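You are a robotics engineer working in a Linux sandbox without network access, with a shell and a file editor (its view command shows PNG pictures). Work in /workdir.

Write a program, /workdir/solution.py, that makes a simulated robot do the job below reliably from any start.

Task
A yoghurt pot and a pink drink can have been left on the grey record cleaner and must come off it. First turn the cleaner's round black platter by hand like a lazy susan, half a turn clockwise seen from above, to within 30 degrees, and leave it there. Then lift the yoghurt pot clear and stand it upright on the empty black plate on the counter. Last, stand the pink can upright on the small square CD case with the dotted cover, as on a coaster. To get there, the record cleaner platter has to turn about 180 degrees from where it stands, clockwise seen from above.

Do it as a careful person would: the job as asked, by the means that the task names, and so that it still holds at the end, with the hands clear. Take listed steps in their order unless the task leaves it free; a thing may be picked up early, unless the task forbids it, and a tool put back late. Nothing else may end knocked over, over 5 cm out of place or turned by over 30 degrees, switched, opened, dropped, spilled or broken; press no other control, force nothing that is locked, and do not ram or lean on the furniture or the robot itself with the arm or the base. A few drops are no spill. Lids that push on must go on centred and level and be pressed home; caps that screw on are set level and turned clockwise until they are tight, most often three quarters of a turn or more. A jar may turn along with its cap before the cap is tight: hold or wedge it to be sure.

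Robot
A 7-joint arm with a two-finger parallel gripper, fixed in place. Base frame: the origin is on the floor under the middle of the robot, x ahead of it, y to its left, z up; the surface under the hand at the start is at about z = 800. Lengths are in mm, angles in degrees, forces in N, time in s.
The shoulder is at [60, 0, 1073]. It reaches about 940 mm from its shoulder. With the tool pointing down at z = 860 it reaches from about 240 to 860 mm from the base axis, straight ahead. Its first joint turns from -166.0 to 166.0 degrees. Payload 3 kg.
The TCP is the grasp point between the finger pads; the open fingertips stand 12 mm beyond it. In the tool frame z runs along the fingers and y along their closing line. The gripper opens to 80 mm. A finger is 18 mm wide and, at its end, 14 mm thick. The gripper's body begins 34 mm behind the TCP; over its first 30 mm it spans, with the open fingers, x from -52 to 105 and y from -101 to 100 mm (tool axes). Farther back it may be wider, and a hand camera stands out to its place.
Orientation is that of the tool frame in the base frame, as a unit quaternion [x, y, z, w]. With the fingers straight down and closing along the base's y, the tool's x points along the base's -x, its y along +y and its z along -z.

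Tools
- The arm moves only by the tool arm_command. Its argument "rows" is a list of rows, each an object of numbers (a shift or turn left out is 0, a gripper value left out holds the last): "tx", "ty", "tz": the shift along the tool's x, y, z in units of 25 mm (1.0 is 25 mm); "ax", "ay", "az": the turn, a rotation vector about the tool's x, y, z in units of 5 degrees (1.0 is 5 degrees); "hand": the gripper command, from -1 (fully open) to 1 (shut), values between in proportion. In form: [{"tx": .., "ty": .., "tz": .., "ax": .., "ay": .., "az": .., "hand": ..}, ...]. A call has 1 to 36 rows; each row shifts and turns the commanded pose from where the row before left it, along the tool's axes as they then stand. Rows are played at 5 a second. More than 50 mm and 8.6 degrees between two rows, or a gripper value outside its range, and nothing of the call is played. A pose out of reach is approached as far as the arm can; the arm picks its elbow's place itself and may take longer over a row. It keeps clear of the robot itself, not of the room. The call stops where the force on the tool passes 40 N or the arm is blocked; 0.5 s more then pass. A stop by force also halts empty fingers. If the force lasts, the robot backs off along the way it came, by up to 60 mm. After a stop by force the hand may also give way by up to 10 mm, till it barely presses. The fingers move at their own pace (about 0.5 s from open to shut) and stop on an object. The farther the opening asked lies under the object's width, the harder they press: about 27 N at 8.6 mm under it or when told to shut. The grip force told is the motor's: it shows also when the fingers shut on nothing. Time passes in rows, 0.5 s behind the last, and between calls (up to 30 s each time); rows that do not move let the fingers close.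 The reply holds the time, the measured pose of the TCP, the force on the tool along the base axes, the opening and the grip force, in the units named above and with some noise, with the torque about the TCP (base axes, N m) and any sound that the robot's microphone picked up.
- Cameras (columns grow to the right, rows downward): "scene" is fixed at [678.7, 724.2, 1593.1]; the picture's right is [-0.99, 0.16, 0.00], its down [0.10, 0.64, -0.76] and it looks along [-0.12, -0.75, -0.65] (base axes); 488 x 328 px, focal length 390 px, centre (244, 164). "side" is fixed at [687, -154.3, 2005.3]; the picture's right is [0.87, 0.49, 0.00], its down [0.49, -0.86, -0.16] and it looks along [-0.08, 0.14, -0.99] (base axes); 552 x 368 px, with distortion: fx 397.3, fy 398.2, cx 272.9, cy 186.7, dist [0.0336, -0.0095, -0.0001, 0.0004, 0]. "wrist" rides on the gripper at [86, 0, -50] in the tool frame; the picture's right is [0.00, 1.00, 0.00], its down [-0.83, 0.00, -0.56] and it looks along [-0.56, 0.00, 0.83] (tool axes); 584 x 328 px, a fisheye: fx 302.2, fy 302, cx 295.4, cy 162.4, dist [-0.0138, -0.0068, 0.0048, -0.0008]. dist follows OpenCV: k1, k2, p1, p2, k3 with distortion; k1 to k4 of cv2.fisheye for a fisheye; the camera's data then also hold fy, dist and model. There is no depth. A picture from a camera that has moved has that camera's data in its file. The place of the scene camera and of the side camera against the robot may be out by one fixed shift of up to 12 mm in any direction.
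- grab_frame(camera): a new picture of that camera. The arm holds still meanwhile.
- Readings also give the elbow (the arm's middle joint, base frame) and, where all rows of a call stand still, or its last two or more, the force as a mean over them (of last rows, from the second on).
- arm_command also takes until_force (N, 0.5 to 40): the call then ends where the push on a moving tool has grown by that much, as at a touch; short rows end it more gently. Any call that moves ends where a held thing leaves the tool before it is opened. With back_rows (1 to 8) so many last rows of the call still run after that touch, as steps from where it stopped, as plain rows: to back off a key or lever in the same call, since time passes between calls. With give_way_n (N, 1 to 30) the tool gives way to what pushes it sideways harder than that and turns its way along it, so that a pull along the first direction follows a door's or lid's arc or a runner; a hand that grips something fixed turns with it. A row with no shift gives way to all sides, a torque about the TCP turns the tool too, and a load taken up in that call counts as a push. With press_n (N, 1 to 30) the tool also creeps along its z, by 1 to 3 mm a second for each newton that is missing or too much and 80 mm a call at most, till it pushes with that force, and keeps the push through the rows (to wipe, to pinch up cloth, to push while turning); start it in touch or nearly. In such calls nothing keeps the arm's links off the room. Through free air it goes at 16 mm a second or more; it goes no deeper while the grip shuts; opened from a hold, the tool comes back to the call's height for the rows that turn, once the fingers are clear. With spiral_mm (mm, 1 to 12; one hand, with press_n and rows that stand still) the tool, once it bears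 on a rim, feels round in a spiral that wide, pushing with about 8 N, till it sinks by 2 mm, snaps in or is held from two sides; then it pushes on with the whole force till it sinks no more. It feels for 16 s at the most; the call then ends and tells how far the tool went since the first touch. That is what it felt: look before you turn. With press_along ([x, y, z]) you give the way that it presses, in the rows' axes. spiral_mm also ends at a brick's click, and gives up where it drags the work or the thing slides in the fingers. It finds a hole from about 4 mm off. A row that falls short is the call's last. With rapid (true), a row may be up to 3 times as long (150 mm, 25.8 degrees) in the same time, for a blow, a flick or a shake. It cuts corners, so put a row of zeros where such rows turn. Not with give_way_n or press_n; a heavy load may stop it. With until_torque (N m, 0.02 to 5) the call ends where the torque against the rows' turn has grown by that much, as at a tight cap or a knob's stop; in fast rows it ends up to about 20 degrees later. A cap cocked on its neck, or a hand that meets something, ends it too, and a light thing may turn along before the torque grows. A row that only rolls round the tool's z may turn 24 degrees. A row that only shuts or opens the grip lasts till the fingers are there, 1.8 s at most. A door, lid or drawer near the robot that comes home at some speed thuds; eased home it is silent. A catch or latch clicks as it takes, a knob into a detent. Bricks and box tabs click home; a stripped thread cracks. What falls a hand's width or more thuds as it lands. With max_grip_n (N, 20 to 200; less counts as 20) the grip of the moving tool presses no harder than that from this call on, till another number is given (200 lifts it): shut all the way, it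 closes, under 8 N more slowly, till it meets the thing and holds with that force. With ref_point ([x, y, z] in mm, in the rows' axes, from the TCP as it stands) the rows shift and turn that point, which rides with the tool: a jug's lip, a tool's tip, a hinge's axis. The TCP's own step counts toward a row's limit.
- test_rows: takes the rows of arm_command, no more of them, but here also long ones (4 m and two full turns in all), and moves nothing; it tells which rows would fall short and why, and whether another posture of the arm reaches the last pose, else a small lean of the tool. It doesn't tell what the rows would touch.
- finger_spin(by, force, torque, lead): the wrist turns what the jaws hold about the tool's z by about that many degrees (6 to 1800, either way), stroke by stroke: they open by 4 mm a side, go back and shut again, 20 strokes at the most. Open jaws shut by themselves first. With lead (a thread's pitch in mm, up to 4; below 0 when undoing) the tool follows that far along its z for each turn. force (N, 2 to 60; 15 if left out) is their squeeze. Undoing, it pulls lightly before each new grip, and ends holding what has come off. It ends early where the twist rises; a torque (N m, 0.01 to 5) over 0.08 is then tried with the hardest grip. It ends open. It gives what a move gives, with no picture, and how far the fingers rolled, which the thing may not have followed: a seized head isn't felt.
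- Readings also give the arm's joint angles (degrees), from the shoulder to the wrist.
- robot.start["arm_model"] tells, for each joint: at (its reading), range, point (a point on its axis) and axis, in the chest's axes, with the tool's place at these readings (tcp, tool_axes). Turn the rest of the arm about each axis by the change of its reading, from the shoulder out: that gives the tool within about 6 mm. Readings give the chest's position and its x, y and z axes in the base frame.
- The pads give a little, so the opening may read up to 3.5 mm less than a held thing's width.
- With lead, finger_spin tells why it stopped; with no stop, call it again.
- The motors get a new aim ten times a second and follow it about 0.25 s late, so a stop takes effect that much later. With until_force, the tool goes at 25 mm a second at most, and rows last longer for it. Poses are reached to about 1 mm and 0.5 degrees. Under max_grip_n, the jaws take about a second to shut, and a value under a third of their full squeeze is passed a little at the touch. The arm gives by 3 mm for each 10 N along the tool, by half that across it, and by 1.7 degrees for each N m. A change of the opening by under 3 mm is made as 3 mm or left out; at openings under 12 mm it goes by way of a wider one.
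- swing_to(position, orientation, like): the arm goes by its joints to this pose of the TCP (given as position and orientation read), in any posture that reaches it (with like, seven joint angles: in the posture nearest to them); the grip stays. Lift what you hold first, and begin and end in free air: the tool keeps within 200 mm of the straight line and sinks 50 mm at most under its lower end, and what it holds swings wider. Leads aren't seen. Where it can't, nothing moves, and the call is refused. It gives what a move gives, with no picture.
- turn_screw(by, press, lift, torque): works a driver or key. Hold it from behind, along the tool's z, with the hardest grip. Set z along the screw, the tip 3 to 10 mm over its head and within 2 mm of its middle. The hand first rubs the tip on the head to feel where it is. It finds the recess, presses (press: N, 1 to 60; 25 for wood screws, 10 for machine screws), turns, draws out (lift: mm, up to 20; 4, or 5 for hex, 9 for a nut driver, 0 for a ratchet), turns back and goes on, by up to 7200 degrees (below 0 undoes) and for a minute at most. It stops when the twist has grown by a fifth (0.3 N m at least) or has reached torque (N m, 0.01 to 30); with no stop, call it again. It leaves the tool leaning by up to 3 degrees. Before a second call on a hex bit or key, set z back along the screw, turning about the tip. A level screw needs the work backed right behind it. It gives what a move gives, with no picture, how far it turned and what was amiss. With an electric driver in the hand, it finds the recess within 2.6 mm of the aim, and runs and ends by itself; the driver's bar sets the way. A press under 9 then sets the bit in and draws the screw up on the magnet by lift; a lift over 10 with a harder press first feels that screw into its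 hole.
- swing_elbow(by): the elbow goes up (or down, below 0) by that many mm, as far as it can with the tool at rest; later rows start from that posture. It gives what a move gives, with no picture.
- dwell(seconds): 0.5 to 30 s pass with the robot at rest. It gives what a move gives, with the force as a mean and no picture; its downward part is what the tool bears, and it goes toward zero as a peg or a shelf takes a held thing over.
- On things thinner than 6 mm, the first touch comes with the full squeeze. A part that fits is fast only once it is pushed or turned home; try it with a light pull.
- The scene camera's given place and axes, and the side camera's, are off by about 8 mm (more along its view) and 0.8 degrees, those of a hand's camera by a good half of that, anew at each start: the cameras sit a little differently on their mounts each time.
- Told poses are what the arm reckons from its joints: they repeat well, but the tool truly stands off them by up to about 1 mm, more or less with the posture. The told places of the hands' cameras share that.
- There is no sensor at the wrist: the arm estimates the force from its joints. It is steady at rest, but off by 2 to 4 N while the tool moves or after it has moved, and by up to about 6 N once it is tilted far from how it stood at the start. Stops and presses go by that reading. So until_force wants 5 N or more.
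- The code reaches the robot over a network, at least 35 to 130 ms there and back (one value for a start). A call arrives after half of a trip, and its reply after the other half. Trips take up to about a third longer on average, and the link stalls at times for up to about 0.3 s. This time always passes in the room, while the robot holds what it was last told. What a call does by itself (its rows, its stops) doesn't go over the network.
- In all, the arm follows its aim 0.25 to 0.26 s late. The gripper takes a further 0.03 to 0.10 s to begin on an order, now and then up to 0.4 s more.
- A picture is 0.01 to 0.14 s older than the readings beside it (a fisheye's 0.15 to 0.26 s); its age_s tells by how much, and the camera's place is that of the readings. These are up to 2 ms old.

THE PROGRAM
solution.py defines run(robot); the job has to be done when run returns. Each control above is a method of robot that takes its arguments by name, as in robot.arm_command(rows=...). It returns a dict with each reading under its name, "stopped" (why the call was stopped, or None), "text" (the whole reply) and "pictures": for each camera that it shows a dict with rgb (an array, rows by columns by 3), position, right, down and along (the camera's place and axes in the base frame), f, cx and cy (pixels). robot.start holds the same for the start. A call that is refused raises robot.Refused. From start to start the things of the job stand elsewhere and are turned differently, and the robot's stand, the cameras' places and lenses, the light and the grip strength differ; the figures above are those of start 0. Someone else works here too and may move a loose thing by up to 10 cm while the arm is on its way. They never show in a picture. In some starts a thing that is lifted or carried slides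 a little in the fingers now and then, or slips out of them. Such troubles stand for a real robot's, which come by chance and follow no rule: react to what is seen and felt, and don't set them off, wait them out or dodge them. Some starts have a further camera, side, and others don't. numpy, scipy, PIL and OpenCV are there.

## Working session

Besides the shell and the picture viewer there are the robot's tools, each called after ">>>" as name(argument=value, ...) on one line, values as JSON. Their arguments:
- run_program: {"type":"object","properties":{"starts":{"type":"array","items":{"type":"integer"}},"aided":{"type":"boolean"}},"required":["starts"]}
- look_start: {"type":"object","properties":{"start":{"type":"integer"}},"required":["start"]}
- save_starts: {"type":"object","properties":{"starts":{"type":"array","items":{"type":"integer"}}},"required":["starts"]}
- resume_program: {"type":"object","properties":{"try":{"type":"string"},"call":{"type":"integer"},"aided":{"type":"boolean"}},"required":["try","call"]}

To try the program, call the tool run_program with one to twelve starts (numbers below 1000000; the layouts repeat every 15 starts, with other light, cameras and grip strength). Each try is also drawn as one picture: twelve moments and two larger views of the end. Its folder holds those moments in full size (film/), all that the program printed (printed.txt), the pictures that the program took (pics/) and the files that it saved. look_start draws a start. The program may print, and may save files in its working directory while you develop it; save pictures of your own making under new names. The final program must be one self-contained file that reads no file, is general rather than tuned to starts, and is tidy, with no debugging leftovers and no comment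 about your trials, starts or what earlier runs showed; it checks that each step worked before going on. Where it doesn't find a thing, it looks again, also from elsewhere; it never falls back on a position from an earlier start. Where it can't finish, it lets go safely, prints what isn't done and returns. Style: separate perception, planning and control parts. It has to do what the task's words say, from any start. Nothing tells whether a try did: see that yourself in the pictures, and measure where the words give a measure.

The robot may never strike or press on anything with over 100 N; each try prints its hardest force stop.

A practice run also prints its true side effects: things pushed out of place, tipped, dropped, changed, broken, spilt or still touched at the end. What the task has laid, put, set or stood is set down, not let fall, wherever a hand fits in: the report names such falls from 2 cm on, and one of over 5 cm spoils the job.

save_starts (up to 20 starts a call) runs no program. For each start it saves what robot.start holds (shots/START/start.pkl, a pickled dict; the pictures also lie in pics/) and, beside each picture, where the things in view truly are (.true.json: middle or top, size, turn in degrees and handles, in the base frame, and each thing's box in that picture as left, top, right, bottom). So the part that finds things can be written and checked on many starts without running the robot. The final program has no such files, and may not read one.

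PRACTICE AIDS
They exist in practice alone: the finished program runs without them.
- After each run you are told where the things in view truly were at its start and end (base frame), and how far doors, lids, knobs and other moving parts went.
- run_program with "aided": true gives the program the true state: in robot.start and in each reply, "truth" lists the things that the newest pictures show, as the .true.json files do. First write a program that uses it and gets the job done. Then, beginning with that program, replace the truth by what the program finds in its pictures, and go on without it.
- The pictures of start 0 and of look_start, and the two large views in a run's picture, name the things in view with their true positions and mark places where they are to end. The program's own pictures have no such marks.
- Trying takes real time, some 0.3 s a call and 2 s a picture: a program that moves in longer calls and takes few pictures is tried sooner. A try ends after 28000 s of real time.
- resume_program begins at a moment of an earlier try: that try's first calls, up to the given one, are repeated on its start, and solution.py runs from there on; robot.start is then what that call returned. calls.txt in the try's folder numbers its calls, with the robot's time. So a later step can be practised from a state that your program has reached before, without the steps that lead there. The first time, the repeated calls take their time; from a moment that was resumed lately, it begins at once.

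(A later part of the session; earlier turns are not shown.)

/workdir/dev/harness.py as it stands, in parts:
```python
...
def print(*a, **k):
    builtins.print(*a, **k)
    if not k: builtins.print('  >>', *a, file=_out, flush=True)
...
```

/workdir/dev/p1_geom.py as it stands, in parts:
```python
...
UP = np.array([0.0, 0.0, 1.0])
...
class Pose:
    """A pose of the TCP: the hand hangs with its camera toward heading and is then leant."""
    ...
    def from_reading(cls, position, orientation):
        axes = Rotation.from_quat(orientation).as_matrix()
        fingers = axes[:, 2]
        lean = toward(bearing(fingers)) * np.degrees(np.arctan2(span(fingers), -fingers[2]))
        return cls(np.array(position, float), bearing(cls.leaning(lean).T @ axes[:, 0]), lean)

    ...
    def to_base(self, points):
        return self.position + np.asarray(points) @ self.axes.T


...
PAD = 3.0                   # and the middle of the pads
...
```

```bash
cd /workdir && cat dev/p5_job.py dev/harness.py build.sh dev/ev.py
```

```text
# ----------------------------------------------------------------------------------------------
# The job
# ----------------------------------------------------------------------------------------------

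HALF_TURN = 180.0
NEARBY = 140.0              # how far from its last place a thing is looked for first
UNMOVED = 8.0               # a thing that is seen within this of its last place hasn't been moved
SIDES = ((-90, 14), (-180, 34), (60, 14), (0, 0))       # roll and tip of the hand for a look


class Job:
    """The steps of the job; each raises Setback where it doesn't work out."""

    def __init__(self, robot):
        self.arm = Arm(robot)
        self.reach = self.arm.reach
        self.eyes = Eyes(robot, self.arm)
        self.scene = Scene()
        self.hold = None
        self.taken_from = None
        self.turned = 0.0

    # Getting about

    def go(self, end):
        """Bring the hand to a pose, or as near over it as is clear."""
        self.arm.right_elbow()
        way = plan_travel(self.reach, self.arm.pose, end, self.scene.obstacles(), self.hold)
        if way is None:
            raise Setback("there is no clear way for the hand")
        self.arm.move(*way, **({"step": 32.0, "turn": 6.0} if self.hold else {}))

    def view_of(self, target, roll, tip, distance):
        self.go(viewpoint(self.reach, target, roll, tip, distance))
        return self.eyes.look(self.hold)

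    def views_of(self, target):
        """Views of a place from several sides, one by one and the handiest first."""
        for roll, tip in sorted(SIDES, key=lambda side: abs(side[0] - self.arm.roll)):
            yield self.view_of(target, roll, tip, 360.0)

    def sweep(self, near):
        """Views of the whole counter from high up, one by one."""
        for offset in (0, 40, -40, -75):
            self.go(self.reach.pose(self.reach.bearing(near) + offset, 480.0, 1240.0, lean_out=-10))
            yield self.eyes.look(self.hold)

    def views_all_over(self, near):
        return itertools.chain(self.eyes.from_afar(), self.sweep(near))

    # Finding things

    def survey(self):
        """Find the cleaner, calibrate the hand's camera and find the two goals."""
        scene, views, here = self.scene, self.eyes.at_start(), self.arm.pose.position
        if not (scene.note_cleaner(views, self.reach.shoulder, 1000.0)
                or any(scene.note_cleaner([v], here, 700.0) for v in self.views_all_over(here))):
            raise Setback("the record cleaner was not found")
        views = self.calibrate(views[:1])
        pivot = scene.cleaner.pivot
        if not any(scene.note_cleaner([view], pivot, NEARBY)
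                   for view in itertools.chain(views[-1:], self.views_of(pivot))):
            raise Setback("the record cleaner was not found from close by")
        for item, offset in ((POT, (-300, -100)), (CAN, (0, -500))):
            near = scene.cleaner.point(*offset, COUNTER_Z)
            if not scene.note_goal(item, views[1:], near, 330.0):
                self.find_goal(item, near)

    def calibrate(self, views):
        """Look over the cleaner and the counter till the views tell the camera's mount."""
        point = self.scene.cleaner.point
        rounds = [[(point(-280, -80, COUNTER_Z), 0, 12, 520),
                   (point(-60, 0, DECK_Z), -60, 8, 400),
                   (point(-120, 60, DECK_Z), -120, 18, 400),
                   (point(-100, -430, COUNTER_Z), -180, 34, 470),
                   (point(0, 0, PLATTER_Z), -180, 34, 360)],
                  [(point(-120, -160, DECK_Z), -180, 40, 330),
                   (point(-120, -160, DECK_Z), -90, 10, 330),
                   (point(-120, 0, DECK_Z), 0, 0, 380),
                   (point(0, 0, PLATTER_Z), -170, 30, 340)]]
        for stations in rounds:
            views = views + [self.view_of(*station) for station in stations]
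            if self.eyes.calibrate(views):
                return views
        raise Setback("the hand's camera could not be calibrated")

    def find_goal(self, item, near):
        """Look for an item's goal all over the counter."""
        if not any(self.scene.note_goal(item, [v], near, 600.0) for v in self.views_all_over(near)):
            raise Setback(f"the {item.goal} was not found")

    def find_item(self, item, near):
        """Look for a standing item about a place, then farther afield; returns the view of it."""
        for views, within in ((self.views_of(near), 1.5 * NEARBY), (self.sweep(near), 450.0)):
            for view in views:
                if self.scene.note_item(item, view, near, within):
                    return view
        raise Setback(f"the {item.name} was not found standing anywhere")

    def find_riders(self):
        """Look at the cleaner till both items are seen; returns the platter's riders."""
        scene, missing = self.scene, [POT, CAN]
        for view in self.views_of(scene.cleaner.pivot):
            scene.note_cleaner([view], scene.cleaner.pivot, NEARBY, unless_within=15.0)
            missing = [item for item in missing
                       if not scene.note_item(item, view, scene.cleaner.pivot, NEARBY)]
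            if not missing:
                break
        for item in missing:
            self.find_item(item, scene.cleaner.pivot)
        return scene.riders()

    # Turning the platter

    def turn_platter(self):
        """Stroke the platter round, measuring its turn by the things that ride on it."""
        self.arm.set_fingers(0.0)
        self.find_riders()
        for _ in range(12):
            rest = HALF_TURN - self.turned
            if abs(rest) <= 10:
                break
            stroke = (plan_stroke(self.reach, self.scene, rest, margin=14.0)
                      or plan_stroke(self.reach, self.scene, rest, margin=6.0))
            if stroke is None:
                break
            before, driven = self.scene.riders(), 0.0
            with reported():
                driven = self.drag(stroke)
            self.turned += turn_between(before, self.find_riders(), driven)
        self.arm.set_fingers(OPEN_WIDTH)
        if abs(HALF_TURN - self.turned) > 25:
            raise Setback(f"the platter has turned by {self.turned:.0f} degrees")

    def drag(self, stroke):
        """Press the fingertips on the platter and draw it along; returns the hand's turn."""
        first, pivot = stroke.poses[0], self.scene.cleaner.pivot
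        self.go(first.shifted(UP * 200))
        view = self.eyes.look()
        for item, foot in list(self.scene.feet.items()):
            self.scene.note_item(item, view, foot, NEARBY)
            if span(self.scene.feet[item] - foot) > 1.5 * UNMOVED:
                raise Setback(f"the {item.name} has been moved")
        self.arm.move(first.shifted(UP * HEADROOM), first.shifted(UP * 12))
        touched = self.arm.touch_down(first.shifted(-UP * 8), first.position[2])
        level = UP * (self.arm.pose.position[2] - first.position[2])
        if not touched or level[2] > 7:
            raise Setback("the fingers did not meet the platter")
        self.arm.play([pose.shifted(level) for pose in [first] + stroke.poses], press_n=8.0)
        driven = bearing(first.position - pivot) - bearing(self.arm.pose.position - pivot)
        with reported():
            self.arm.move(self.arm.pose.shifted(UP * 25), step=10.0, precision=12.0)
        return wrap(driven, stroke.turn / 2)

    # Moving an item

    def transfer(self, item):
        """Stand an item on its goal, and take it up again till it is seen well on it."""
        for attempt in range(8):
            with reported():
                if self.hold and not self.arm.holding:
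                    self.note_loss()
                if not self.hold:
                    self.arm.set_fingers(OPEN_WIDTH)
                    if attempt and self.is_placed(item):
                        return
                    self.pick(item)
                self.put()
                if self.is_placed(item):
                    return
        raise Setback(f"the {item.name} could not be stood on the {item.goal}")

    def note_loss(self):
        """The held item has left the fingers: expect it under them."""
        foot = self.hold.foot(self.arm.pose)
        self.scene.feet[self.hold.item] = at_height(foot, self.scene.level_at(foot))
        self.hold = None

    def is_placed(self, item):
        """Look whether an item stands well on its goal."""
        scene = self.scene
        view = self.find_item(item, scene.feet[item])
        view.blank_out(item_points(item, scene.feet[item]))
        scene.note_goal(item, [view], scene.goals[item], NEARBY)
        return scene.miss(item) <= item.play

    def pick(self, item):
        scene, foot = self.scene, self.scene.feet[item]
        grasp = plan_grasp(self.reach, item, foot, scene.goals[item], scene.obstacles(but=[item]))
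        if grasp is None:
            raise Setback(f"the {item.name} can't be reached")
        hold, roll = grasp
        pose = hold.pose(self.reach, foot, roll)
        back = -pose.axes[:, 2] * APPROACH
        self.go(pose.shifted(back + UP * 70))
        for _ in range(2):
            seen = scene.note_item(item, self.eyes.look(), foot, NEARBY)
            if not seen or span(scene.feet[item] - foot) > UNMOVED:
                raise Setback(f"the {item.name} is not where it was")
            pose = hold.pose(self.reach, scene.feet[item], roll)
            self.arm.move(pose.shifted(back))
        if self.arm.feel(pose, step=5.0, force=8.0):
            raise Setback(f"the fingers met something on the way to the {item.name}")
        if not self.arm.grasp(item):
            raise Setback(f"the fingers did not get the {item.name}")
        self.hold, self.taken_from = hold, scene.feet.pop(item)
        self.arm.move(self.arm.pose.shifted(UP * 25), step=10.0)

    def station(self, foot):
        """The hand's pose for standing the held item at foot."""
        _, pose = plan_set_down(self.reach, self.hold, foot, self.scene.obstacles(), self.arm.roll)
        if pose is None:
            raise Setback(f"there is no room for the hand to set the {self.hold.item.name} down")
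        return pose

    def put(self):
        """Carry the held item to its goal, which is looked at twice on the way, and leave it."""
        scene, item = self.scene, self.hold.item
        # A hand that leans camera up sees its goal past the item only from some way back.
        looks = ((130, 130), (90, 95)) if self.hold.tip > 20 else ((0, 130), (0, 40))
        for index, (back, rise) in enumerate(looks):
            self.check_hold()
            goal = scene.goals[item]
            pose = self.station(goal)
            look_from = pose.shifted(UP * rise - toward(pose.heading) * back)
            if index == 0:
                self.go(look_from)
            else:
                self.arm.move(look_from, step=25.0)
            if not scene.note_goal(item, [self.eyes.look(self.hold)], goal, NEARBY):
                self.find_goal(item, goal)
                raise Setback(f"the {item.goal} was not in sight")
            if span(scene.goals[item] - goal) > 3 * UNMOVED:
                raise Setback(f"the {item.goal} has been moved")
        self.set_down(self.station(scene.goals[item]))

    def check_hold(self):
        if not self.arm.holding:
            raise Setback(f"the {self.hold.item.name} has slipped out")

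    def set_down(self, pose):
        """Lower the held item from above a pose till it bears, and leave it there."""
        self.arm.move(pose.shifted(UP * 50), pose.shifted(UP * 25), step=25.0)
        self.check_hold()
        if not self.arm.touch_down(pose.shifted(-UP * 6), pose.position[2]):
            raise Setback(f"the {self.hold.item.name} met nothing to stand on")
        self.release()

    def release(self):
        self.arm.set_fingers(OPEN_WIDTH)
        self.note_loss()
        pose = self.arm.pose
        self.arm.move(pose.shifted(-pose.axes[:, 2] * APPROACH), step=15.0)

    def withdraw(self):
        """End with empty hands, clear of everything; a held item goes back to where it was."""
        if self.hold and self.arm.holding:
            with reported():
                pose = self.station(self.taken_from)
                self.go(pose.shifted(UP * 50))
                self.set_down(pose)
        with reported():
            if self.hold and self.arm.holding:
                pose = self.arm.pose
                self.arm.feel(pose.shifted(UP * (COUNTER_Z - 5.0 - self.hold.foot(pose)[2])))
                self.release()
            self.hold = None
            self.arm.set_fingers(OPEN_WIDTH)
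            self.go(self.arm.pose.with_height(max(self.arm.pose.position[2], 1150.0)))


@contextmanager
def reported():
    """Tell of a setback and carry on."""
    try:
        yield
    except Setback as setback:
        print(f"Setback: {setback}.")


def run(robot):
    job = Job(robot)
    to_do = ["turn the platter half a turn clockwise"]
    to_do += [f"stand the {item.name} on the {item.goal}" for item in (POT, CAN)]
    with reported():
        job.survey()
        job.turn_platter()
        to_do.pop(0)
        for item in (POT, CAN):
            job.transfer(item)
            to_do.pop(0)
    job.withdraw()
    print(f"Not done: {'; '.join(to_do)}." if to_do else
          f"Done; the platter has turned by {job.turned:.0f} degrees.")


# ---- development harness ----
import pickle, traceback
_run, _best = run, best_sighting
_LOG, _T = [], {}
_NAMES = {'sight_pot': 'yoghurt pot', 'sight_can': 'drink can', 'sight_plate': 'side plate', 'sight_case': 'compact disc case', 'sight_cleaner': 'record cleaner platter'}
_out = open('trace.txt', 'w')
def _p(*a): print(*a, file=_out, flush=True)
def _truth(rep):
    for t in rep.get('truth') or []:
        old = _T.get(t['name'])
        if old and t['name'] in _NAMES.values() and (np.abs(np.subtract(old['centre'], t['centre'])).max() > 2 or abs(old.get('tilt', 0) - t.get('tilt', 0)) > 2):
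            _p('      TRUE', t['name'], old['centre'], '->', t['centre'], 'tilt', t.get('tilt'))
        if old and 'platter' in t['name'] and abs(old['now'] - t['now']) > .5: _p('      TRUE platter', t['now'])
        _T[t['name']] = t
def best_sighting(sight, views, near, within):
    ss = [sight(v, near, within) for v in views]; t = _T.get(_NAMES.get(sight.__name__))
    _p('   ', sight.__name__, ' | '.join(f"{s.belief:.2f} {np.round(s.position).tolist()}" + (f" err {np.round((s.position - t['centre'])[:2], 1).tolist()}" if t else '') for s in ss))
    return max((s for s in ss if s.belief >= 1), key=lambda s: s.belief, default=None)
class _Spy:
    def __init__(s, r):
        s.r, s.start, s.Refused, s.last, s.n = r, r.start, r.Refused, r.start, 0; _truth(r.start); _LOG.append(dict(r.start))
    def __getattr__(s, name):
        def call(**kw):
            rep = getattr(s.r, name)(**kw); s.n += 1
            if name == 'grab_frame':
                _p(s.n, 'look', kw['camera']); _truth(rep)
                _LOG.append({**rep, **{k: s.last[k] for k in ('position', 'orientation', 'grip_width', 'time')}, 'call': s.n, 'known': dict(_T)})
            elif 'time' in rep:
                s.last = rep
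                _p(s.n, name[:3], len(kw.get('rows', [])), {k: v for k, v in kw.items() if k != 'rows'} or '', 't', rep['time'], rep['position'], 'F', rep['force'], 'w', rep['grip_width'], 'gf', rep['grip_force'], 'q', np.round(rep['joint angles']).astype(int).tolist(), (rep['stopped'] or '').replace('the force on the tool changed by as much as was asked','TOUCH').split('; the commanded')[0][:150], [l for l in rep['text'].split('\n') if 'sound' in l or 'heard' in l] or '')
            return rep
        return call
_tb, _me = turn_between, mount_error
def turn_between(b, a, e):
    r = _tb(b, a, e); _p('    turn', round(e, 1), '->', round(r, 1)); return r
def mount_error(v):
    r = _me(v); _p('    mount', np.round(r[0], 2), r[1]); return r
import builtins
def print(*a, **k):
    builtins.print(*a, **k)
    if not k: builtins.print('  >>', *a, file=_out, flush=True)
def run(robot):
    try: _run(_Spy(robot))
    finally: pickle.dump(_LOG, open('log.pkl', 'wb'))
cd /workdir; cat dev/p0_head.py dev/p1_geom.py dev/p2_perc.py dev/p3_plan.py dev/p4_ctrl.py dev/p5_job.py > solution.py
[ "$1" = dev ] && cat dev/harness.py >> solution.py
python3 -c "import runpy; runpy.run_path('solution.py')"
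import sys,pickle,time,json,glob
exec(''.join(open(f'dev/{n}.py').read() for n in ('p0_head','p1_geom','p2_perc')))
def wview(r):
    p=Pose.from_reading(r['position'],r['orientation']); w=r.get('grip_width',80)
    hid=[p.to_base(f) for f in finger_points(w)]
    return View(r['pictures']['wrist'],hid)
def inview(v,P):
    u=v.project(np.array(P,float)); h,w=v.clear.shape
    return 0<u[0]<w-1 and 0<u[1]<h-1 and v.clear[int(u[1]),int(u[0])]>0
```

```bash
cd /workdir && cat > dev/t11.py <<'EOF'
exec(open('dev/ev.py').read())
H=pickle.load(open('runs/016_start27/hold.pkl','rb'))
print(len(H), H[0].keys())
ims=[]
for r in H:
    p=Pose.from_reading(r['position'],r['orientation'])
    t=[t for t in r['truth'] if t['name']=='drink can']
    if not t: print('none'); continue
    t=t[0]
    top=np.array(t['centre'])+UP*57.5
    print(np.round(p.position), round(p.heading), np.round(p.lean), t['centre'], t.get('tilt'), np.round(top-p.to_base([0,0,PAD]),1), r['grip_width'])
    ims.append(r['pictures']['wrist']['rgb'])
from PIL import Image
sel=[ims[0],ims[len(ims)//3],ims[2*len(ims)//3],ims[-1]]
Image.fromarray(np.vstack([np.hstack(sel[:2]),np.hstack(sel[2:])]).astype(np.uint8)).save('tmp_hold.png')
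EOF
python3 dev/t11.py; grep mount runs/014_start27/trace.txt; tail -30 runs/014_start27/trace.txt | cut -c1-220 | head -5; ls runs
```

```text
38 dict_keys(['stopped', 'text', 'taken', 'truth', 'pictures', 'position', 'orientation', 'grip_width'])
[ 432.  697. 1053.] 66 [19. 41.  0.] [432.0, 699.0, 1015.0] 0 [-0.5  0.1 21.6] 65.1
[ 340.  738. 1053.] 66 [19. 41.  0.] [342.0, 740.0, 1015.0] 0 [ 0.6  0.5 21.6] 65.1
[ 431.  697. 1053.] 66 [19. 41.  0.] [432.0, 699.0, 1015.0] 0 [-0.2 -0.  21.5] 65.1
[ 341.  738. 1052.] 66 [19. 41.  0.] [342.0, 740.0, 1014.0] 0 [-0.3  0.3 21.1] 65.1
[ 432.  697. 1053.] 66 [19. 41.  0.] [433.0, 699.0, 1014.0] 0 [ 0.5 -0.3 20.8] 65.1
[ 341.  738. 1053.] 66 [19. 41.  0.] [342.0, 740.0, 1014.0] 0 [ 0.3  0.5 21. ] 65.1
[ 432.  697. 1054.] 66 [19. 41.  0.] [433.0, 699.0, 1015.0] 0 [ 0.6 -0.  21.1] 65.1
[ 340.  738. 1053.] 66 [19. 41.  0.] [341.0, 741.0, 1015.0] 0 [ 0.1  0.8 21.7] 65.1
[ 432.  697. 1053.] 66 [19. 41.  0.] [433.0, 699.0, 1010.0] 1 [-0.2  0.1 16.3] 65.1
[ 341.  738. 1052.] 66 [19. 41.  0.] [342.0, 740.0, 1009.0] 1 [ 0.5 -0.4 16.6] 65.1
[ 432.  696. 1054.] 66 [19. 41.  0.] [433.0, 698.0, 1011.0] 1 [ 0.4  0.2 16.4] 65.1
[ 341.  739. 1052.] 66 [19. 41.  0.] [342.0, 741.0, 1009.0] 1 [ 0.3 -0.1 16.7] 65.1
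[ 432.  696. 1053.] 66 [19. 41.  0.] [432.0, 698.0, 1010.0] 1 [-0.4 -0.1 16.4] 65.1
[ 341.  739. 1053.] 66 [19. 41.  0.] [342.0, 740.0, 1009.0] 1 [ 0.2 -0.5 15.9] 65.1
[ 432.  696. 1053.] 66 [19. 41.  0.] [433.0, 698.0, 1010.0] 1 [ 0.3 -0.3 16.3] 65.1
[ 341.  739. 1052.] 66 [19. 41.  0.] [342.0, 740.0, 1009.0] 1 [ 0.3 -0.8 16.1] 65.1
[ 432.  696. 1053.] 66 [19. 41.  0.] [432.0, 698.0, 1004.0] 1 [-0.5 -0.1 10.7] 65.0
[ 432.  696. 1039.] 65 [19. 41.  0.] [433.0, 698.0, 989.0] 0 [ 0.6 -0.1  9.9] 80.0
[ 340.  738. 1053.] 65 [19. 41.  0.] [341.0, 741.0, 1014.0] 1 [ 0.3  0.9 20.8] 65.1
[ 432.  696. 1054.] 66 [19. 41.  0.] [433.0, 699.0, 1015.0] 0 [ 0.5  0.6 20.8] 65.1
[ 341.  738. 1053.] 65 [19. 41.  0.] [342.0, 741.0, 1013.0] 1 [-0.2  0.8 20. ] 65.1
[ 431.  697. 1053.] 66 [18. 41.  0.] [432.0, 700.0, 1014.0] 1 [-0.1  1.1 20.4] 65.1
[ 341.  738. 1052.] 66 [19. 41.  0.] [342.0, 741.0, 1013.0] 1 [ 0.2  0.6 20.2] 65.1
[ 432.  697. 1053.] 65 [18. 41.  0.] [433.0, 700.0, 1014.0] 1 [ 0.   1.2 20.5] 65.1
[ 340.  738. 1052.] 66 [19. 41.  0.] [341.0, 741.0, 1013.0] 1 [-0.1  1.  20.3] 65.1
[ 432.  696. 1053.] 65 [19. 41.  0.] [433.0, 699.0, 1009.0] 0 [ 0.   0.7 15.6] 65.1
[ 340.  738. 1054.] 66 [18. 41.  0.] [341.0, 741.0, 1009.0] 0 [ 0.3  0.6 15. ] 65.1
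[ 432.  697. 1053.] 65 [19. 41.  0.] [433.0, 699.0, 1009.0] 0 [ 0.1  0.4 15.5] 65.1
[ 340.  738. 1052.] 66 [19. 41.  0.] [342.0, 740.0, 1008.0] 0 [ 0.8  0.4 15.5] 65.1
[ 432.  697. 1052.] 65 [19. 41.  0.] [433.0, 700.0, 1008.0] 0 [-0.2  0.9 15.1] 65.1
[ 340.  738. 1053.] 66 [18. 41.  0.] [341.0, 740.0, 1009.0] 1 [ 0.1  0.3 15.6] 65.1
[ 432.  696. 1053.] 65 [19. 41.  0.] [433.0, 699.0, 1009.0] 0 [ 0.2  0.9 15.7] 65.1
[ 340.  739. 1053.] 65 [19. 41.  0.] [342.0, 741.0, 1008.0] 0 [ 0.7  0.4 15. ] 65.1
[ 431.  698. 1053.] 65 [19. 41.  0.] [433.0, 700.0, 1009.0] 0 [ 0.8  0.5 15.6] 65.1
[ 341.  737. 1053.] 66 [18. 41.  0.] [342.0, 740.0, 1009.0] 0 [ 0.4  1.  15.4] 65.1
[ 432.  696. 1053.] 65 [19. 41.  0.] [433.0, 698.0, 1001.0] 1 [-0.1 -0.3  7.8] 65.0
[ 432.  697. 1041.] 66 [19. 41.  0.] [433.0, 700.0, 989.0] 0 [0.5 1.2 7.3] 79.8
[ 340.  738. 1052.] 65 [19. 41.  0.] [341.0, 740.0, 1013.0] 0 [-0.2  0.1 20.3] 65.1
    mount [-2.11  2.86 -4.4  -0.07  0.18 -0.27] 176
176 swi 0 {'by': 200.0} t 528.4 [714.6, 17.7, 1071.0] F [0.0, -0.2, 0.5] w 80.0 gf 0.1 q [-46, 10, 48, 123, -20, 17, -166]  
177 arm 31  t 535.3 [539.6, 12.3, 1238.7] F [-3.1, 2.3, 0.3] w 80.0 gf 0.1 q [-62, -14, 55, 100, 10, 98, -9]  
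178 look wrist
    sight_can 0.59 [533.0, -230.0, 800.0] err [-247.8, -185.6]
    sight_can 1.71 [527.0, 26.0, 932.0] err [-254.3, 70.1]
002_start0
003_start0
004_start0
004_start3
004_start7
005_start0
006_start9
007_start1
007_start2
007_start3
007_start4
007_start5
007_start6
007_start7
007_start9
008_start6
009_start6
010_start7
011_start4
012_start1
013_start10
013_start2
013_start3
013_start5
013_start7
013_start8
014_start101
014_start103
014_start105
014_start111
014_start17
014_start23
014_start27
014_start29
015_start27
016_start27
017_start27
```

View /workdir/tmp_hold.png

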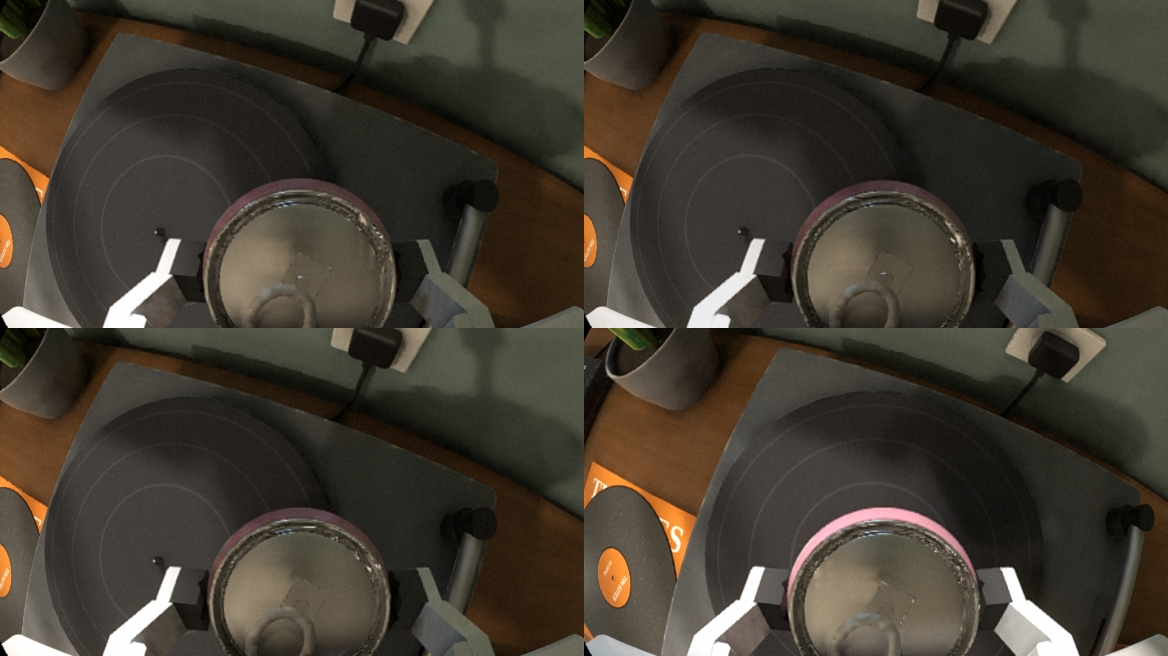

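```bash
cd /workdir && grep -n "" runs/014_start27/trace.txt | sed -n '95,150p' | cut -c1-200
```

```text
95:52 arm 9  t 141.0 [229.7, 344.8, 884.7] F [-1.8, 0.7, 0.3] w 60.5 gf 11.7 q [82, -6, -19, 159, -5, 27, 3]  
96:53 arm 16 {'until_force': 6.0} t 144.8 [229.9, 345.0, 859.1] F [0.8, 0.7, 1.0] w 60.5 gf 12.0 q [82, -1, -18, 159, -1, 22, 1] stopped in row 15: TOUCH 
97:54 arm 4 {'max_grip_n': 20.0} t 146.4 [229.3, 344.6, 859.0] F [0.8, 1.2, 0.9] w 80.0 gf 0.0 q [82, -1, -18, 159, -1, 22, 1]  
98:55 arm 8  t 148.7 [229.5, 344.8, 913.8] F [-0.9, 1.4, 0.4] w 80.0 gf 0.1 q [80, -12, -17, 158, -6, 33, 4]  
99:56 arm 13  t 152.0 [178.8, 240.5, 1054.8] F [-1.1, 1.0, 0.7] w 80.0 gf 0.0 q [75, -55, -11, 165, -9, 69, 8]  
100:57 look wrist
101:      TRUE yoghurt pot [229.0, 343.0, 880.0] -> [229.0, 343.0, 840.0] tilt 0
102:    sight_pot 1.63 [230.0, 344.0, 806.0] err [0.6, 0.7]
103:    sight_plate 1.62 [230.0, 344.0, 806.0] err [2.0, -1.7]
104:58 arm 4 {'max_grip_n': 20.0} t 153.9 [178.8, 240.6, 1054.8] F [-1.1, 1.0, 0.9] w 80.0 gf 0.0 q [75, -55, -11, 165, -9, 69, 8]  
105:59 arm 31  t 161.2 [386.0, 722.2, 1136.9] F [-2.4, 0.1, 0.3] w 80.0 gf 0.2 q [90, 27, -27, 92, 27, 20, -197]  
106:60 look wrist
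107:    sight_can 1.61 [405.0, 760.0, 932.0] err [-0.4, -0.1]
108:61 arm 6  t 163.3 [387.6, 723.2, 1067.0] F [0.0, -0.1, 1.9] w 80.0 gf 0.0 q [78, 30, -12, 96, 20, 10, -195]  
109:62 look wrist
110:    sight_can 1.90 [405.0, 760.0, 932.0] err [0.1, -0.0]
111:63 arm 2  t 164.7 [388.2, 722.3, 1067.1] F [-0.2, -0.4, 2.0] w 80.0 gf 0.1 q [78, 30, -13, 96, 20, 10, -194]  
112:64 arm 12 {'until_force': 8.0} t 167.8 [404.7, 757.8, 1028.2] F [0.2, 0.4, 2.6] w 80.0 gf 0.0 q [73, 39, -8, 86, 16, 10, -191]  
113:65 arm 4 {'max_grip_n': 25.0} t 169.8 [404.4, 758.0, 1027.9] F [-0.5, 0.1, 2.8] w 65.3 gf 17.6 q [73, 39, -8, 86, 16, 10, -191]  
114:66 arm 4 {'max_grip_n': 25.0} t 171.2 [404.3, 758.0, 1027.9] F [-0.4, 0.3, 2.7] w 65.1 gf 25.0 q [73, 39, -8, 86, 16, 10, -191]  
115:67 arm 7  t 173.3 [404.8, 758.4, 1052.9] F [0.0, 0.3, -2.4] w 65.0 gf 25.0 q [73, 38, -9, 85, 15, 13, -190]  
116:68 arm 36  t 179.7 [612.9, 208.6, 1085.1] F [0.1, 0.4, 0.0] w 59.2 gf 0.0 q [45, -4, -27, 140, -16, -2, -167] stopped in row 28: the held thing left the tool ['heard: thud']
117:  >> Setback: the arm was stopped (stopped in row 28: the held thing left the tool; the commanded pose is now the measured one).
118:69 arm 4 {'max_grip_n': 20.0} t 181.5 [612.7, 208.7, 1085.0] F [0.0, 0.2, -0.6] w 80.0 gf 0.1 q [45, -4, -27, 140, -16, -2, -167]  
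119:70 arm 8  t 183.8 [574.3, 194.3, 1071.2] F [-1.4, -1.1, -0.4] w 80.0 gf 0.1 q [45, -11, -26, 143, -16, 13, -168]  ['heard: thud']
120:71 look wrist
121:      TRUE drink can [405.0, 760.0, 989.0] -> [781.0, -44.0, 33.0] tilt 90
122:      TRUE compact disc case [738.0, 228.0, 805.0] -> [742.0, 228.0, 805.0] tilt 0
123:    sight_can 0.39 [597.0, 102.0, 800.0] err [-184.2, 145.6]
124:    sight_can 0.71 [734.0, 147.0, 932.0] err [-47.1, 190.9]
125:    sight_can 0.90 [758.0, 127.0, 910.0] err [-23.5, 170.7]
126:    sight_can 0.41 [593.0, 103.0, 805.0] err [-187.9, 146.5]
127:72 arm 19  t 189.4 [633.2, 160.5, 1068.7] F [-0.7, 0.1, -1.2] w 80.0 gf 0.1 q [39, 9, -20, 109, -12, 63, -87]  
128:73 look wrist
129:    sight_can 0.61 [611.0, 56.0, 800.0] err [-170.1, 100.1]
130:    sight_can 0.55 [625.0, 66.0, 932.0] err [-155.9, 110.0]
131:    sight_can 0.89 [620.0, 65.0, 910.0] err [-160.9, 109.3]
132:    sight_can 0.63 [611.0, 56.0, 805.0] err [-169.7, 100.4]
133:74 arm 19  t 195.1 [506.4, 168.6, 1048.2] F [1.0, -0.4, -0.1] w 80.0 gf 0.1 q [42, -11, -20, 134, -5, 56, 4]  
134:75 look wrist
135:    sight_can 1.10 [758.0, 18.0, 800.0] err [-23.3, 62.3]
136:    sight_case 1.31 [740.0, 228.0, 810.0] err [-2.4, 0.2]
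137:76 arm 29  t 202.8 [717.7, 17.4, 1004.8] F [-2.4, -0.8, 0.8] w 80.0 gf 0.0 q [0, 15, 5, 130, 16, -10, -195]  
138:77 look wrist
139:    sight_can 0.24 [646.0, 28.0, 800.0] err [-135.0, 71.6]
140:    sight_can 1.13 [808.0, 17.0, 932.0] err [26.5, 61.0]
141:    sight_can 0.80 [808.0, 22.0, 910.0] err [27.3, 65.9]
142:    sight_can 0.19 [646.0, 28.0, 805.0] err [-135.0, 71.8]
143:  >> Setback: the pink can is not where it was.
144:78 arm 4 {'max_grip_n': 20.0} t 205.0 [717.7, 17.4, 1004.8] F [-2.5, -1.0, 0.8] w 80.0 gf 0.1 q [0, 15, 5, 130, 16, -10, -195]  
145:79 arm 8  t 207.3 [714.1, 17.2, 1071.1] F [-3.6, 1.2, 0.2] w 80.0 gf 0.0 q [9, 7, -8, 123, 2, 16, -181]  
146:80 look wrist
147:    sight_can 0.41 [649.0, 37.0, 800.0] err [-131.9, 80.9]
148:    sight_can 1.10 [824.0, 22.0, 932.0] err [42.7, 66.1]
149:    sight_can 0.80 [832.0, 21.0, 910.0] err [50.6, 64.9]
150:    sight_can 0.40 [652.0, 36.0, 805.0] err [-129.3, 80.0]
```

```bash
cd /workdir && grep -n "" runs/014_start105/trace.txt | tail -90 | cut -c1-170; cat dev/t10.py
```

```text
16:11 arm 4 {'max_grip_n': 20.0} t 39.9 [725.8, 276.3, 1201.4] F [-0.6, -0.5, 0.7] w 0.0 gf 32.7 q [37, 12, -16, 97, 5, 38, -183]  
17:12 arm 7  t 41.9 [730.4, 272.6, 1203.3] F [-1.4, 0.0, 1.3] w 0.0 gf 32.3 q [37, 12, -16, 96, 5, 38, -183]  
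18:13 look wrist
19:    sight_cleaner 1.45 [770.0, 290.0, 932.0] err [1.8, -0.4]
20:    sight_pot 1.65 [795.0, 314.0, 932.0] err [0.4, 0.4]
21:    sight_can 1.95 [682.0, 283.0, 932.0] err [0.3, 0.1]
22:14 arm 19  t 47.6 [793.7, 171.1, 1145.1] F [-0.8, -0.5, 0.7] w 0.0 gf 32.7 q [29, 48, -30, 41, 10, 93, -103]  
23:15 look wrist
24:    sight_pot 1.62 [796.0, 315.0, 932.0] err [0.6, 1.0]
25:    sight_can 0.60 [547.0, 243.0, 932.0] err [-135.0, -39.7]
26:    sight_can 0.32 [698.0, 271.0, 910.0] err [16.0, -12.0]
27:    sight_can 0.49 [622.0, 343.0, 805.0] err [-60.0, 60.1]
28:16 arm 12  t 51.3 [816.8, 175.9, 957.5] F [-0.7, -0.8, -0.5] w 0.0 gf 32.2 q [33, 54, -30, 60, 13, 69, -103]  
29:17 arm 10 {'until_force': 6.0} t 53.8 [817.2, 176.4, 945.8] F [-0.6, -0.3, 0.8] w 0.0 gf 32.8 q [33, 54, -30, 60, 13, 68, -102] stopped in row 10: TOUCH 
30:18 arm 36 {'press_n': 8.0} t 61.6 [679.4, 369.4, 945.8] F [-3.3, 2.2, 9.4] w 0.0 gf 32.0 q [55, 48, -40, 75, 41, 75, 52]  
31:19 arm 7 {'press_n': 8.0} t 63.5 [724.4, 400.7, 945.8] F [-1.3, 1.0, 7.8] w 0.0 gf 32.2 q [50, 57, -40, 59, 46, 76, 80]  
32:20 arm 7  t 65.5 [724.6, 399.9, 966.6] F [0.2, 0.9, 0.3] w 0.0 gf 32.4 q [50, 56, -40, 58, 45, 78, 80]  
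33:21 arm 16  t 69.4 [663.4, 289.7, 1200.9] F [0.6, 1.3, -1.0] w 0.0 gf 32.3 q [46, 35, -42, 56, 34, 105, 52]  
34:22 look wrist
35:      TRUE platter 181.6
36:      TRUE yoghurt pot [795.0, 314.0, 966.0] -> [740.0, 267.0, 966.0] tilt 0
37:      TRUE drink can [682.0, 283.0, 989.0] -> [854.0, 295.0, 989.0] tilt 0
38:    sight_cleaner 1.54 [767.0, 290.0, 932.0] err [-1.0, 0.1]
39:    sight_pot 1.62 [741.0, 267.0, 932.0] err [0.8, -0.0]
40:    sight_can 1.77 [853.0, 295.0, 932.0] err [-0.5, 0.4]
41:    turn 179.6 -> 181.3
42:23 arm 4 {'max_grip_n': 20.0} t 71.6 [663.0, 289.3, 1200.7] F [0.2, 1.1, 0.0] w 79.6 gf 0.0 q [46, 34, -42, 56, 34, 105, 52]  
43:24 arm 4 {'max_grip_n': 20.0} t 73.0 [663.0, 289.3, 1200.7] F [0.2, 0.8, -0.1] w 79.6 gf 0.1 q [46, 34, -42, 56, 34, 105, 52]  
44:25 arm 15  t 77.2 [741.1, 266.3, 1110.4] F [-1.2, 0.2, -0.7] w 79.6 gf 0.0 q [43, 41, -38, 60, 24, 86, -10]  
45:26 look wrist
46:    sight_pot 1.63 [741.0, 267.0, 932.0] err [0.8, -0.0]
47:27 arm 6  t 79.2 [740.9, 267.7, 1039.9] F [-0.4, 0.7, -0.1] w 79.6 gf 0.1 q [46, 41, -36, 70, 24, 76, -11]  
48:28 look wrist
49:    sight_pot 1.63 [740.0, 267.0, 932.0] err [0.5, 0.3]
50:29 arm 2  t 80.3 [740.0, 267.3, 1039.9] F [0.2, 1.1, -0.3] w 79.6 gf 0.0 q [45, 41, -36, 71, 24, 76, -11]  
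51:30 arm 11 {'until_force': 8.0} t 83.1 [740.3, 267.0, 984.5] F [-1.3, -0.9, 0.7] w 79.6 gf 0.0 q [46, 44, -36, 75, 26, 70, -12]  
52:31 arm 4 {'max_grip_n': 20.0} t 85.6 [740.4, 267.0, 984.7] F [-1.2, -0.8, 1.0] w 60.4 gf 18.7 q [46, 44, -36, 75, 26, 70, -12]  
53:32 arm 7  t 87.6 [739.9, 267.0, 1009.9] F [-0.6, 0.8, -0.8] w 60.4 gf 18.1 q [46, 42, -36, 73, 25, 73, -12]  
54:33 arm 23  t 92.9 [418.6, 164.2, 988.2] F [0.3, 0.9, -0.8] w 60.4 gf 18.6 q [63, -25, -39, 152, -21, 49, 16]  
55:34 look wrist
56:      TRUE yoghurt pot [740.0, 267.0, 966.0] -> [419.0, 164.0, 969.0] tilt 0
57:    sight_plate 1.59 [418.0, 165.0, 806.0] err [0.3, -1.1]
58:35 arm 8  t 95.3 [418.8, 164.9, 899.7] F [-2.1, 1.3, -0.3] w 60.4 gf 18.3 q [68, -10, -46, 157, -14, 31, 10]  
59:36 look wrist
60:      TRUE yoghurt pot [419.0, 164.0, 969.0] -> [419.0, 165.0, 880.0] tilt 0
61:    sight_plate 1.61 [418.0, 166.0, 806.0] err [0.1, -0.3]
62:37 arm 9  t 97.9 [418.2, 165.8, 884.0] F [-1.0, 1.2, -1.0] w 60.4 gf 18.6 q [70, -6, -47, 157, -10, 28, 7]  
63:38 arm 16 {'until_force': 6.0} t 101.5 [417.5, 165.8, 859.2] F [-1.3, 1.0, -1.3] w 60.4 gf 19.0 q [72, 0, -47, 157, 0, 23, 0] stopped in row 15: TOUCH 
64:39 arm 4 {'max_grip_n': 20.0} t 103.0 [417.4, 165.8, 859.2] F [-1.2, 1.0, 0.5] w 80.0 gf 0.0 q [72, 0, -47, 157, 0, 22, 0]  
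65:40 arm 8  t 105.2 [417.8, 165.5, 914.3] F [-0.3, 0.7, 0.1] w 80.0 gf 0.0 q [66, -13, -44, 156, -16, 34, 12]  
66:41 arm 13  t 108.5 [313.0, 117.5, 1055.2] F [0.7, 1.4, -0.7] w 80.0 gf 0.1 q [53, -56, -26, 163, -23, 72, 21]  
67:42 look wrist
68:      TRUE yoghurt pot [419.0, 165.0, 880.0] -> [418.0, 166.0, 840.0] tilt 0
69:    sight_pot 1.59 [419.0, 166.0, 806.0] err [0.6, -0.2]
70:    sight_plate 1.60 [418.0, 165.0, 806.0] err [0.1, -1.3]
71:43 arm 4 {'max_grip_n': 20.0} t 110.1 [313.1, 117.6, 1055.2] F [0.7, 1.3, -0.7] w 80.0 gf 0.1 q [53, -56, -26, 163, -23, 72, 21]  
72:44 swi 0 {'by': 200.0} t 111.9 [313.4, 117.1, 1055.3] F [0.2, -0.1, -0.8] w 80.0 gf 0.0 q [30, -51, -5, 164, -4, 68, 4]  
73:45 arm 31  t 118.7 [814.1, 283.7, 1138.7] F [-1.1, -0.3, -0.3] w 80.0 gf 0.2 q [36, 28, -18, 89, 18, 20, -192]  
74:46 arm 5  t 120.2 [815.0, 280.7, 1137.7] F [-1.1, 0.0, 0.1] w 80.0 gf 0.1 q [36, 28, -18, 89, 19, 20, -192]  
75:47 look wrist
76:    sight_can 1.89 [854.0, 295.0, 932.0] err [-0.1, 0.2]
77:48 arm 6  t 122.2 [815.3, 280.6, 1066.2] F [0.6, -0.5, 1.2] w 80.0 gf 0.0 q [32, 32, -13, 93, 20, 11, -194]  
78:49 look wrist
79:    sight_can 2.17 [854.0, 295.0, 932.0] err [0.1, 0.2]
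80:50 arm 2  t 123.4 [815.3, 280.9, 1067.7] F [0.6, -0.3, 1.4] w 80.0 gf 0.0 q [32, 32, -13, 93, 20, 11, -194]  
81:51 arm 12 {'until_force': 8.0} t 126.4 [852.2, 295.1, 1027.9] F [-0.5, -0.2, 0.0] w 80.0 gf 0.1 q [30, 42, -10, 81, 19, 13, -193]  
82:52 arm 4 {'max_grip_n': 25.0} t 128.1 [852.2, 295.2, 1028.1] F [-0.3, -0.5, 0.1] w 65.8 gf 21.7 q [29, 42, -10, 81, 19, 13, -193]  
83:53 arm 7  t 130.1 [852.3, 295.1, 1053.2] F [0.5, 0.5, -2.7] w 65.8 gf 21.8 q [30, 40, -11, 81, 18, 16, -192]  
84:54 arm 36  t 138.0 [506.4, -315.1, 1068.6] F [-2.6, -0.9, -3.0] w 65.8 gf 22.3 q [-26, -9, -16, 147, -40, -5, -148]  
85:55 arm 4  t 139.5 [506.7, -315.6, 1035.9] F [-1.5, -0.5, -0.9] w 65.8 gf 21.8 q [-52, -1, 5, 136, -95, -9, -94]  
86:56 look wrist
87:      TRUE platter 180.6
88:      TRUE drink can [854.0, 295.0, 989.0] -> [508.0, -317.0, 997.0] tilt 0
89:    sight_case 1.30 [616.0, -391.0, 810.0] err [1.6, 0.4]
90:57 arm 7  t 141.9 [539.7, -337.2, 1000.5] F [-1.4, -0.6, -1.5] w 65.8 gf 21.9 q [-59, 10, 15, 122, -126, -5, -62]  
91:58 look wrist
92:      TRUE drink can [508.0, -317.0, 997.0] -> [541.0, -339.0, 962.0] tilt 1
93:    sight_case 1.25 [615.0, -390.0, 810.0] err [1.2, 0.5]
94:59 arm 13  t 145.7 [613.4, -390.1, 931.3] F [-2.7, -1.3, -3.4] w 65.8 gf 21.4 q [-51, 29, 8, 105, -120, -3, -69]  
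95:60 arm 16 {'until_force': 6.0} t 149.2 [613.6, -389.5, 906.4] F [-2.3, -1.1, -1.3] w 65.8 gf 21.7 q [-56, 33, 16, 104, -128, 0, -63] stopped in row 15: TOUCH 
96:61 arm 4 {'max_grip_n': 20.0} t 150.8 [613.6, -389.5, 906.4] F [-2.4, -1.2, 1.3] w 79.8 gf 0.1 q [-56, 33, 16, 104, -128, 1, -63]  
97:62 arm 8  t 152.9 [581.2, -366.7, 945.3] F [-1.7, -1.4, 0.5] w 79.8 gf 0.1 q [-58, 23, 17, 112, -130, -1, -60]  
98:63 arm 12  t 156.4 [579.8, -365.8, 1081.4] F [-1.7, 0.0, -1.2] w 79.8 gf 0.1 q [-94, 6, 59, 126, -13, 17, -171]  
99:64 look wrist
100:      TRUE drink can [541.0, -339.0, 962.0] -> [615.0, -392.0, 868.0] tilt 0
101:    sight_can 1.21 [613.0, -390.0, 810.0] err [-2.0, 2.1]
102:    sight_case 0.58 [613.0, -392.0, 810.0] err [-0.9, -1.1]
103:65 arm 4 {'max_grip_n': 20.0} t 158.5 [579.9, -365.8, 1081.4] F [-1.7, 0.2, -1.0] w 79.8 gf 0.1 q [-94, 6, 59, 126, -13, 17, -171]  
104:66 arm 8  t 160.7 [579.8, -366.7, 1150.1] F [-2.3, -1.3, -0.3] w 79.8 gf 0.1 q [-96, -4, 60, 121, 7, 26, -185]  
105:  >> Done; the platter has turned by 181 degrees.
import pickle,glob,sys,numpy as np
for f in sorted(glob.glob(sys.argv[1])):
    L=pickle.load(open(f,'rb')); out=[]
    for r in L[1:]:
        if 55<r['grip_width']<70:
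            nm='yoghurt pot' if r['grip_width']<63.8 else 'drink can'
            t=[x for x in r.get('truth',[]) if x['name']==nm]
            if t: out.append(f"{nm[:1]}{t[0]['centre'][2]-r['position'][2]:.0f}/{t[0].get('tilt',0)}")
    print(f[5:-8],' '.join(out))
```

```bash
cd /workdir && ls runs/015_start27 runs/017_start27; cat runs/015_start27/printed.txt | cut -c1-200; echo; cat runs/017_start27/printed.txt | cut -c1-200; python3 dev/t10.py 'runs/01[234]*/log.pkl'
```

```text
runs/015_start27:
calls.txt
film
film.png
ims.pkl
pics
printed.txt
solution.py

runs/017_start27:
calls.txt
film
film.png
pics
printed.txt
solution.py
0 174.5 [ 436.  725. 1055.] 65.0 24.4 (array([  0.2,   1.3, -44.7]), 1) 
2 175.7 [ 465.  690. 1057.] 65.3 24.8 (array([  1.7,   1.7, -50.3]), 1) 
4 176.9 [ 492.  656. 1060.] 65.0 24.7 (array([  2. ,   0.4, -51. ]), 2) 
6 178.1 [ 516.  617. 1064.] 65.0 24.3 (array([  1.7,   1.6, -49.9]), 0) 
8 180.0 [ 538.  582. 1061.] 65.0 25.1 (array([  1.5,   1.4, -50.4]), 0) 
10 181.3 [ 556.  544. 1066.] 65.0 24.6 (array([  1.8,   2.2, -50.9]), 1) 
12 182.7 [ 573.  505. 1067.] 65.0 24.3 (array([  1.6,   2. , -50.3]), 0) 
14 183.9 [ 585.  467. 1071.] 65.0 24.6 (array([  2.6,   1. , -50.7]), 0) 
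16 185.2 [ 597.  429. 1071.] 65.0 24.5 (array([  1.9,   1.9, -50.3]), 0) 
18 186.6 [ 606.  391. 1075.] 65.0 24.9 (array([  2.4,   2. , -51. ]), 0) 
20 188.5 [ 612.  353. 1076.] 65.0 24.2 (array([  2.1,   1.1, -50.5]), 0) 
22 189.9 [ 615.  315. 1078.] 65.0 24.6 (array([  2. ,   1.1, -50.1]), 0) 
24 191.2 [ 616.  278. 1081.] 65.0 24.8 (array([  0.7,   3.5, -49.6]), 0) 
26 192.4 [ 616.  258. 1083.] 59.2 0.2 (array([  96.5,  -53.3, -239.6]), 90) stopped in row 2: the held thing left the tool; the commanded pose is now the measured one

175.3 [ 457.  703. 1056.] 65.1 -1 [  70.   33.  -10.   93.   18.   10. -193.] 
177.6 [ 502.  643. 1060.] 65.1 0 [  66.   28.  -11.  100.   17.    8. -192.] 
179.8 [ 541.  582. 1062.] 65.1 -1 [  57.   23.   -6.  107.   14.    5. -191.] 
182.1 [ 571.  519. 1066.] 65.1 0 [  54.   19.   -8.  113.   13.    3. -190.] 
184.2 [ 596.  455. 1068.] 65.1 0 [  50.   15.   -8.  119.   12.    2. -189.] 
186.4 [ 611.  392. 1072.] 65.1 0 [  44.   10.   -6.  124.   13.   -0. -191.] 
188.6 [ 621.  328. 1076.] 65.1 0 [  42.    6.  -10.  130.   10.   -1. -188.] 
190.7 [ 624.  267. 1080.] 65.1 1 [  42.    2.  -16.  135.    3.   -2. -182.] 
192.8 [ 622.  206. 1080.] 65.1 0 [  37.   -2.  -18.  140.   -6.   -2. -175.] 
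194.8 [ 612.  151. 1085.] 65.1 -1 [  30.   -7.  -19.  144.  -22.   -2. -162.] 
013_start10 y-19/0 y-20/0 d-39/1 d-39/1
013_start2 
013_start3 y-19/0 y-19/0 d-38/0 d-39/0
013_start5 y-20/0 y-19/0 d-38/1 d-38/0
013_start7 y-19/0 y-19/0 d-39/1 d-38/1
013_start8 
014_start101 y-19/0 y-20/0 d-44/1 d-44/1
014_start103 y-20/0 y-20/1 d-42/0 d-42/0
014_start105 y-19/0 y-20/0 d-39/0 d-38/1
014_start111 y-18/1 y-18/0 d-40/0 d-39/0
014_start17 y-25/0 y-24/0 d-38/1 d-39/1
014_start23 y-19/1 y-19/1 d-39/1 d-39/1
014_start27 y-19/1 y-19/0
014_start29 y-19/1 y-19/1 d-46/1 d-46/1
```

```bash
cd /workdir && for d in 015 016 017; do echo == $d; head -3 runs/${d}_start27/calls.txt | cut -c1-150; grep -n -i "resum" runs/${d}_start27/calls.txt | head -3; awk '/^def run/{c++} c>=2' runs/${d}_start27/solution.py | tail -45; done; sed -n '60,75p' runs/017_start27/calls.txt | cut -c1-200
```

```text
== 015
1 5.7 s arm_command
2 5.9 s grab_frame
3 9.4 s arm_command
def run(robot):
    import pickle
    robot.start.setdefault("arm_model", {"point": [[0,0,0],[60,0,0]]})
    arm = Arm(robot); arm.opening = 60.0
    start = arm.pose
    end = arm.reach.tipped(np.array([612.0, 208.0, 1085.0]), -180, 45)
    poses = arm.reach.between(start, end, np.linspace(0, 1, 31)[1:])
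    ims = []
    for k in range(0, 30, 2):
        st = arm.play(poses[k:k+2])
        r = robot.grab_frame(camera="wrist"); ims.append(r["pictures"]["wrist"]["rgb"])
        t = [x for x in r["truth"] if x["name"] == "drink can"]
        print(k, arm.reading["time"], np.round(arm.pose.position), arm.width, arm.reading["grip_force"],
              t and (np.round(np.array(t[0]["centre"]) - arm.pose.position, 1), t[0].get("tilt")), st or "")
        if st: break
    pickle.dump(ims, open("ims.pkl", "wb"))
== 016
1 5.7 s arm_command
2 5.9 s grab_frame
3 9.4 s arm_command
def run(robot):
    import pickle
    robot.start.setdefault("arm_model", {"point": [[0,0,0],[60,0,0]]})
    arm = Arm(robot); arm.opening = 60.0
    home = arm.pose; log = []; out = []
    side = toward(arm.reach.bearing(home.position) + 90); inward = -toward(arm.reach.bearing(home.position))
    def see():
        r = robot.grab_frame(camera="wrist")
        t = [x for x in r["truth"] if x["name"] == "drink can"][0]
        log.append({**r, **{k: arm.reading[k] for k in ("position", "orientation", "grip_width")}})
        return np.array(t["centre"], float), t.get("tilt")
    for k in range(36):
        end = home.shifted(inward * 45 + side * (50 if k % 2 else -50))
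        try: arm.move(end, step=32.0); lost = False
        except Setback as e: lost = True
        c, tilt = see(); slid = arm.pose.position[2] - c[2] - 38.9
        out.append(f"{slid:.0f}" + ("LOST" if lost else ""))
        if tilt and tilt > 20: break
        if slid > 8 or lost:
            if not lost: arm.touch_down(arm.pose.with_height(1020), 1028 + slid)
            arm.set_fingers(80.0); c, _ = see()
            arm.move(Hold(CAN, 45).pose(arm.reach, at_height(c, 932), arm.roll), step=8.0)
            arm.grasp(CAN); arm.move(arm.pose.shifted(UP * 25), step=10.0); out.append("R")
    print(" ".join(out))
    pickle.dump(log, open("hold.pkl", "wb"))
== 017
1 5.7 s arm_command
2 5.9 s grab_frame
3 9.4 s arm_command
def run(robot):
    robot.start.setdefault("arm_model", {"point": [[0,0,0],[60,0,0]]})
    arm = Arm(robot); arm.opening = 60.0
    start = arm.pose
    end = arm.reach.tipped(np.array([612.0, 150.0, 1085.0]), -180, 45)
    for pose in arm.reach.between(start, end, np.linspace(0, 1, 11)[1:]):
        try: arm.move(pose, step=32.0); st = ""
        except Setback as e: st = "LOST"
        r = robot.grab_frame(camera="wrist")
        t = [x for x in r["truth"] if x["name"] == "drink can"]
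        print(arm.reading["time"], np.round(arm.pose.position), arm.width, t and round(arm.pose.position[2] - t[0]["centre"][2] - 38.9), np.round(arm.reading["joint angles"]), st)
        if st: break
60 161.3 s grab_frame
61 163.3 s arm_command
62 163.5 s grab_frame
63 164.7 s arm_command
64 167.8 s arm_command
65 169.8 s arm_command
66 171.2 s arm_command
67 173.3 s arm_command
68 175.3 s arm_command
69 175.5 s grab_frame
70 177.6 s arm_command
71 177.8 s grab_frame
72 179.8 s arm_command
73 180.0 s grab_frame
74 182.1 s arm_command
75 182.2 s grab_frame
```

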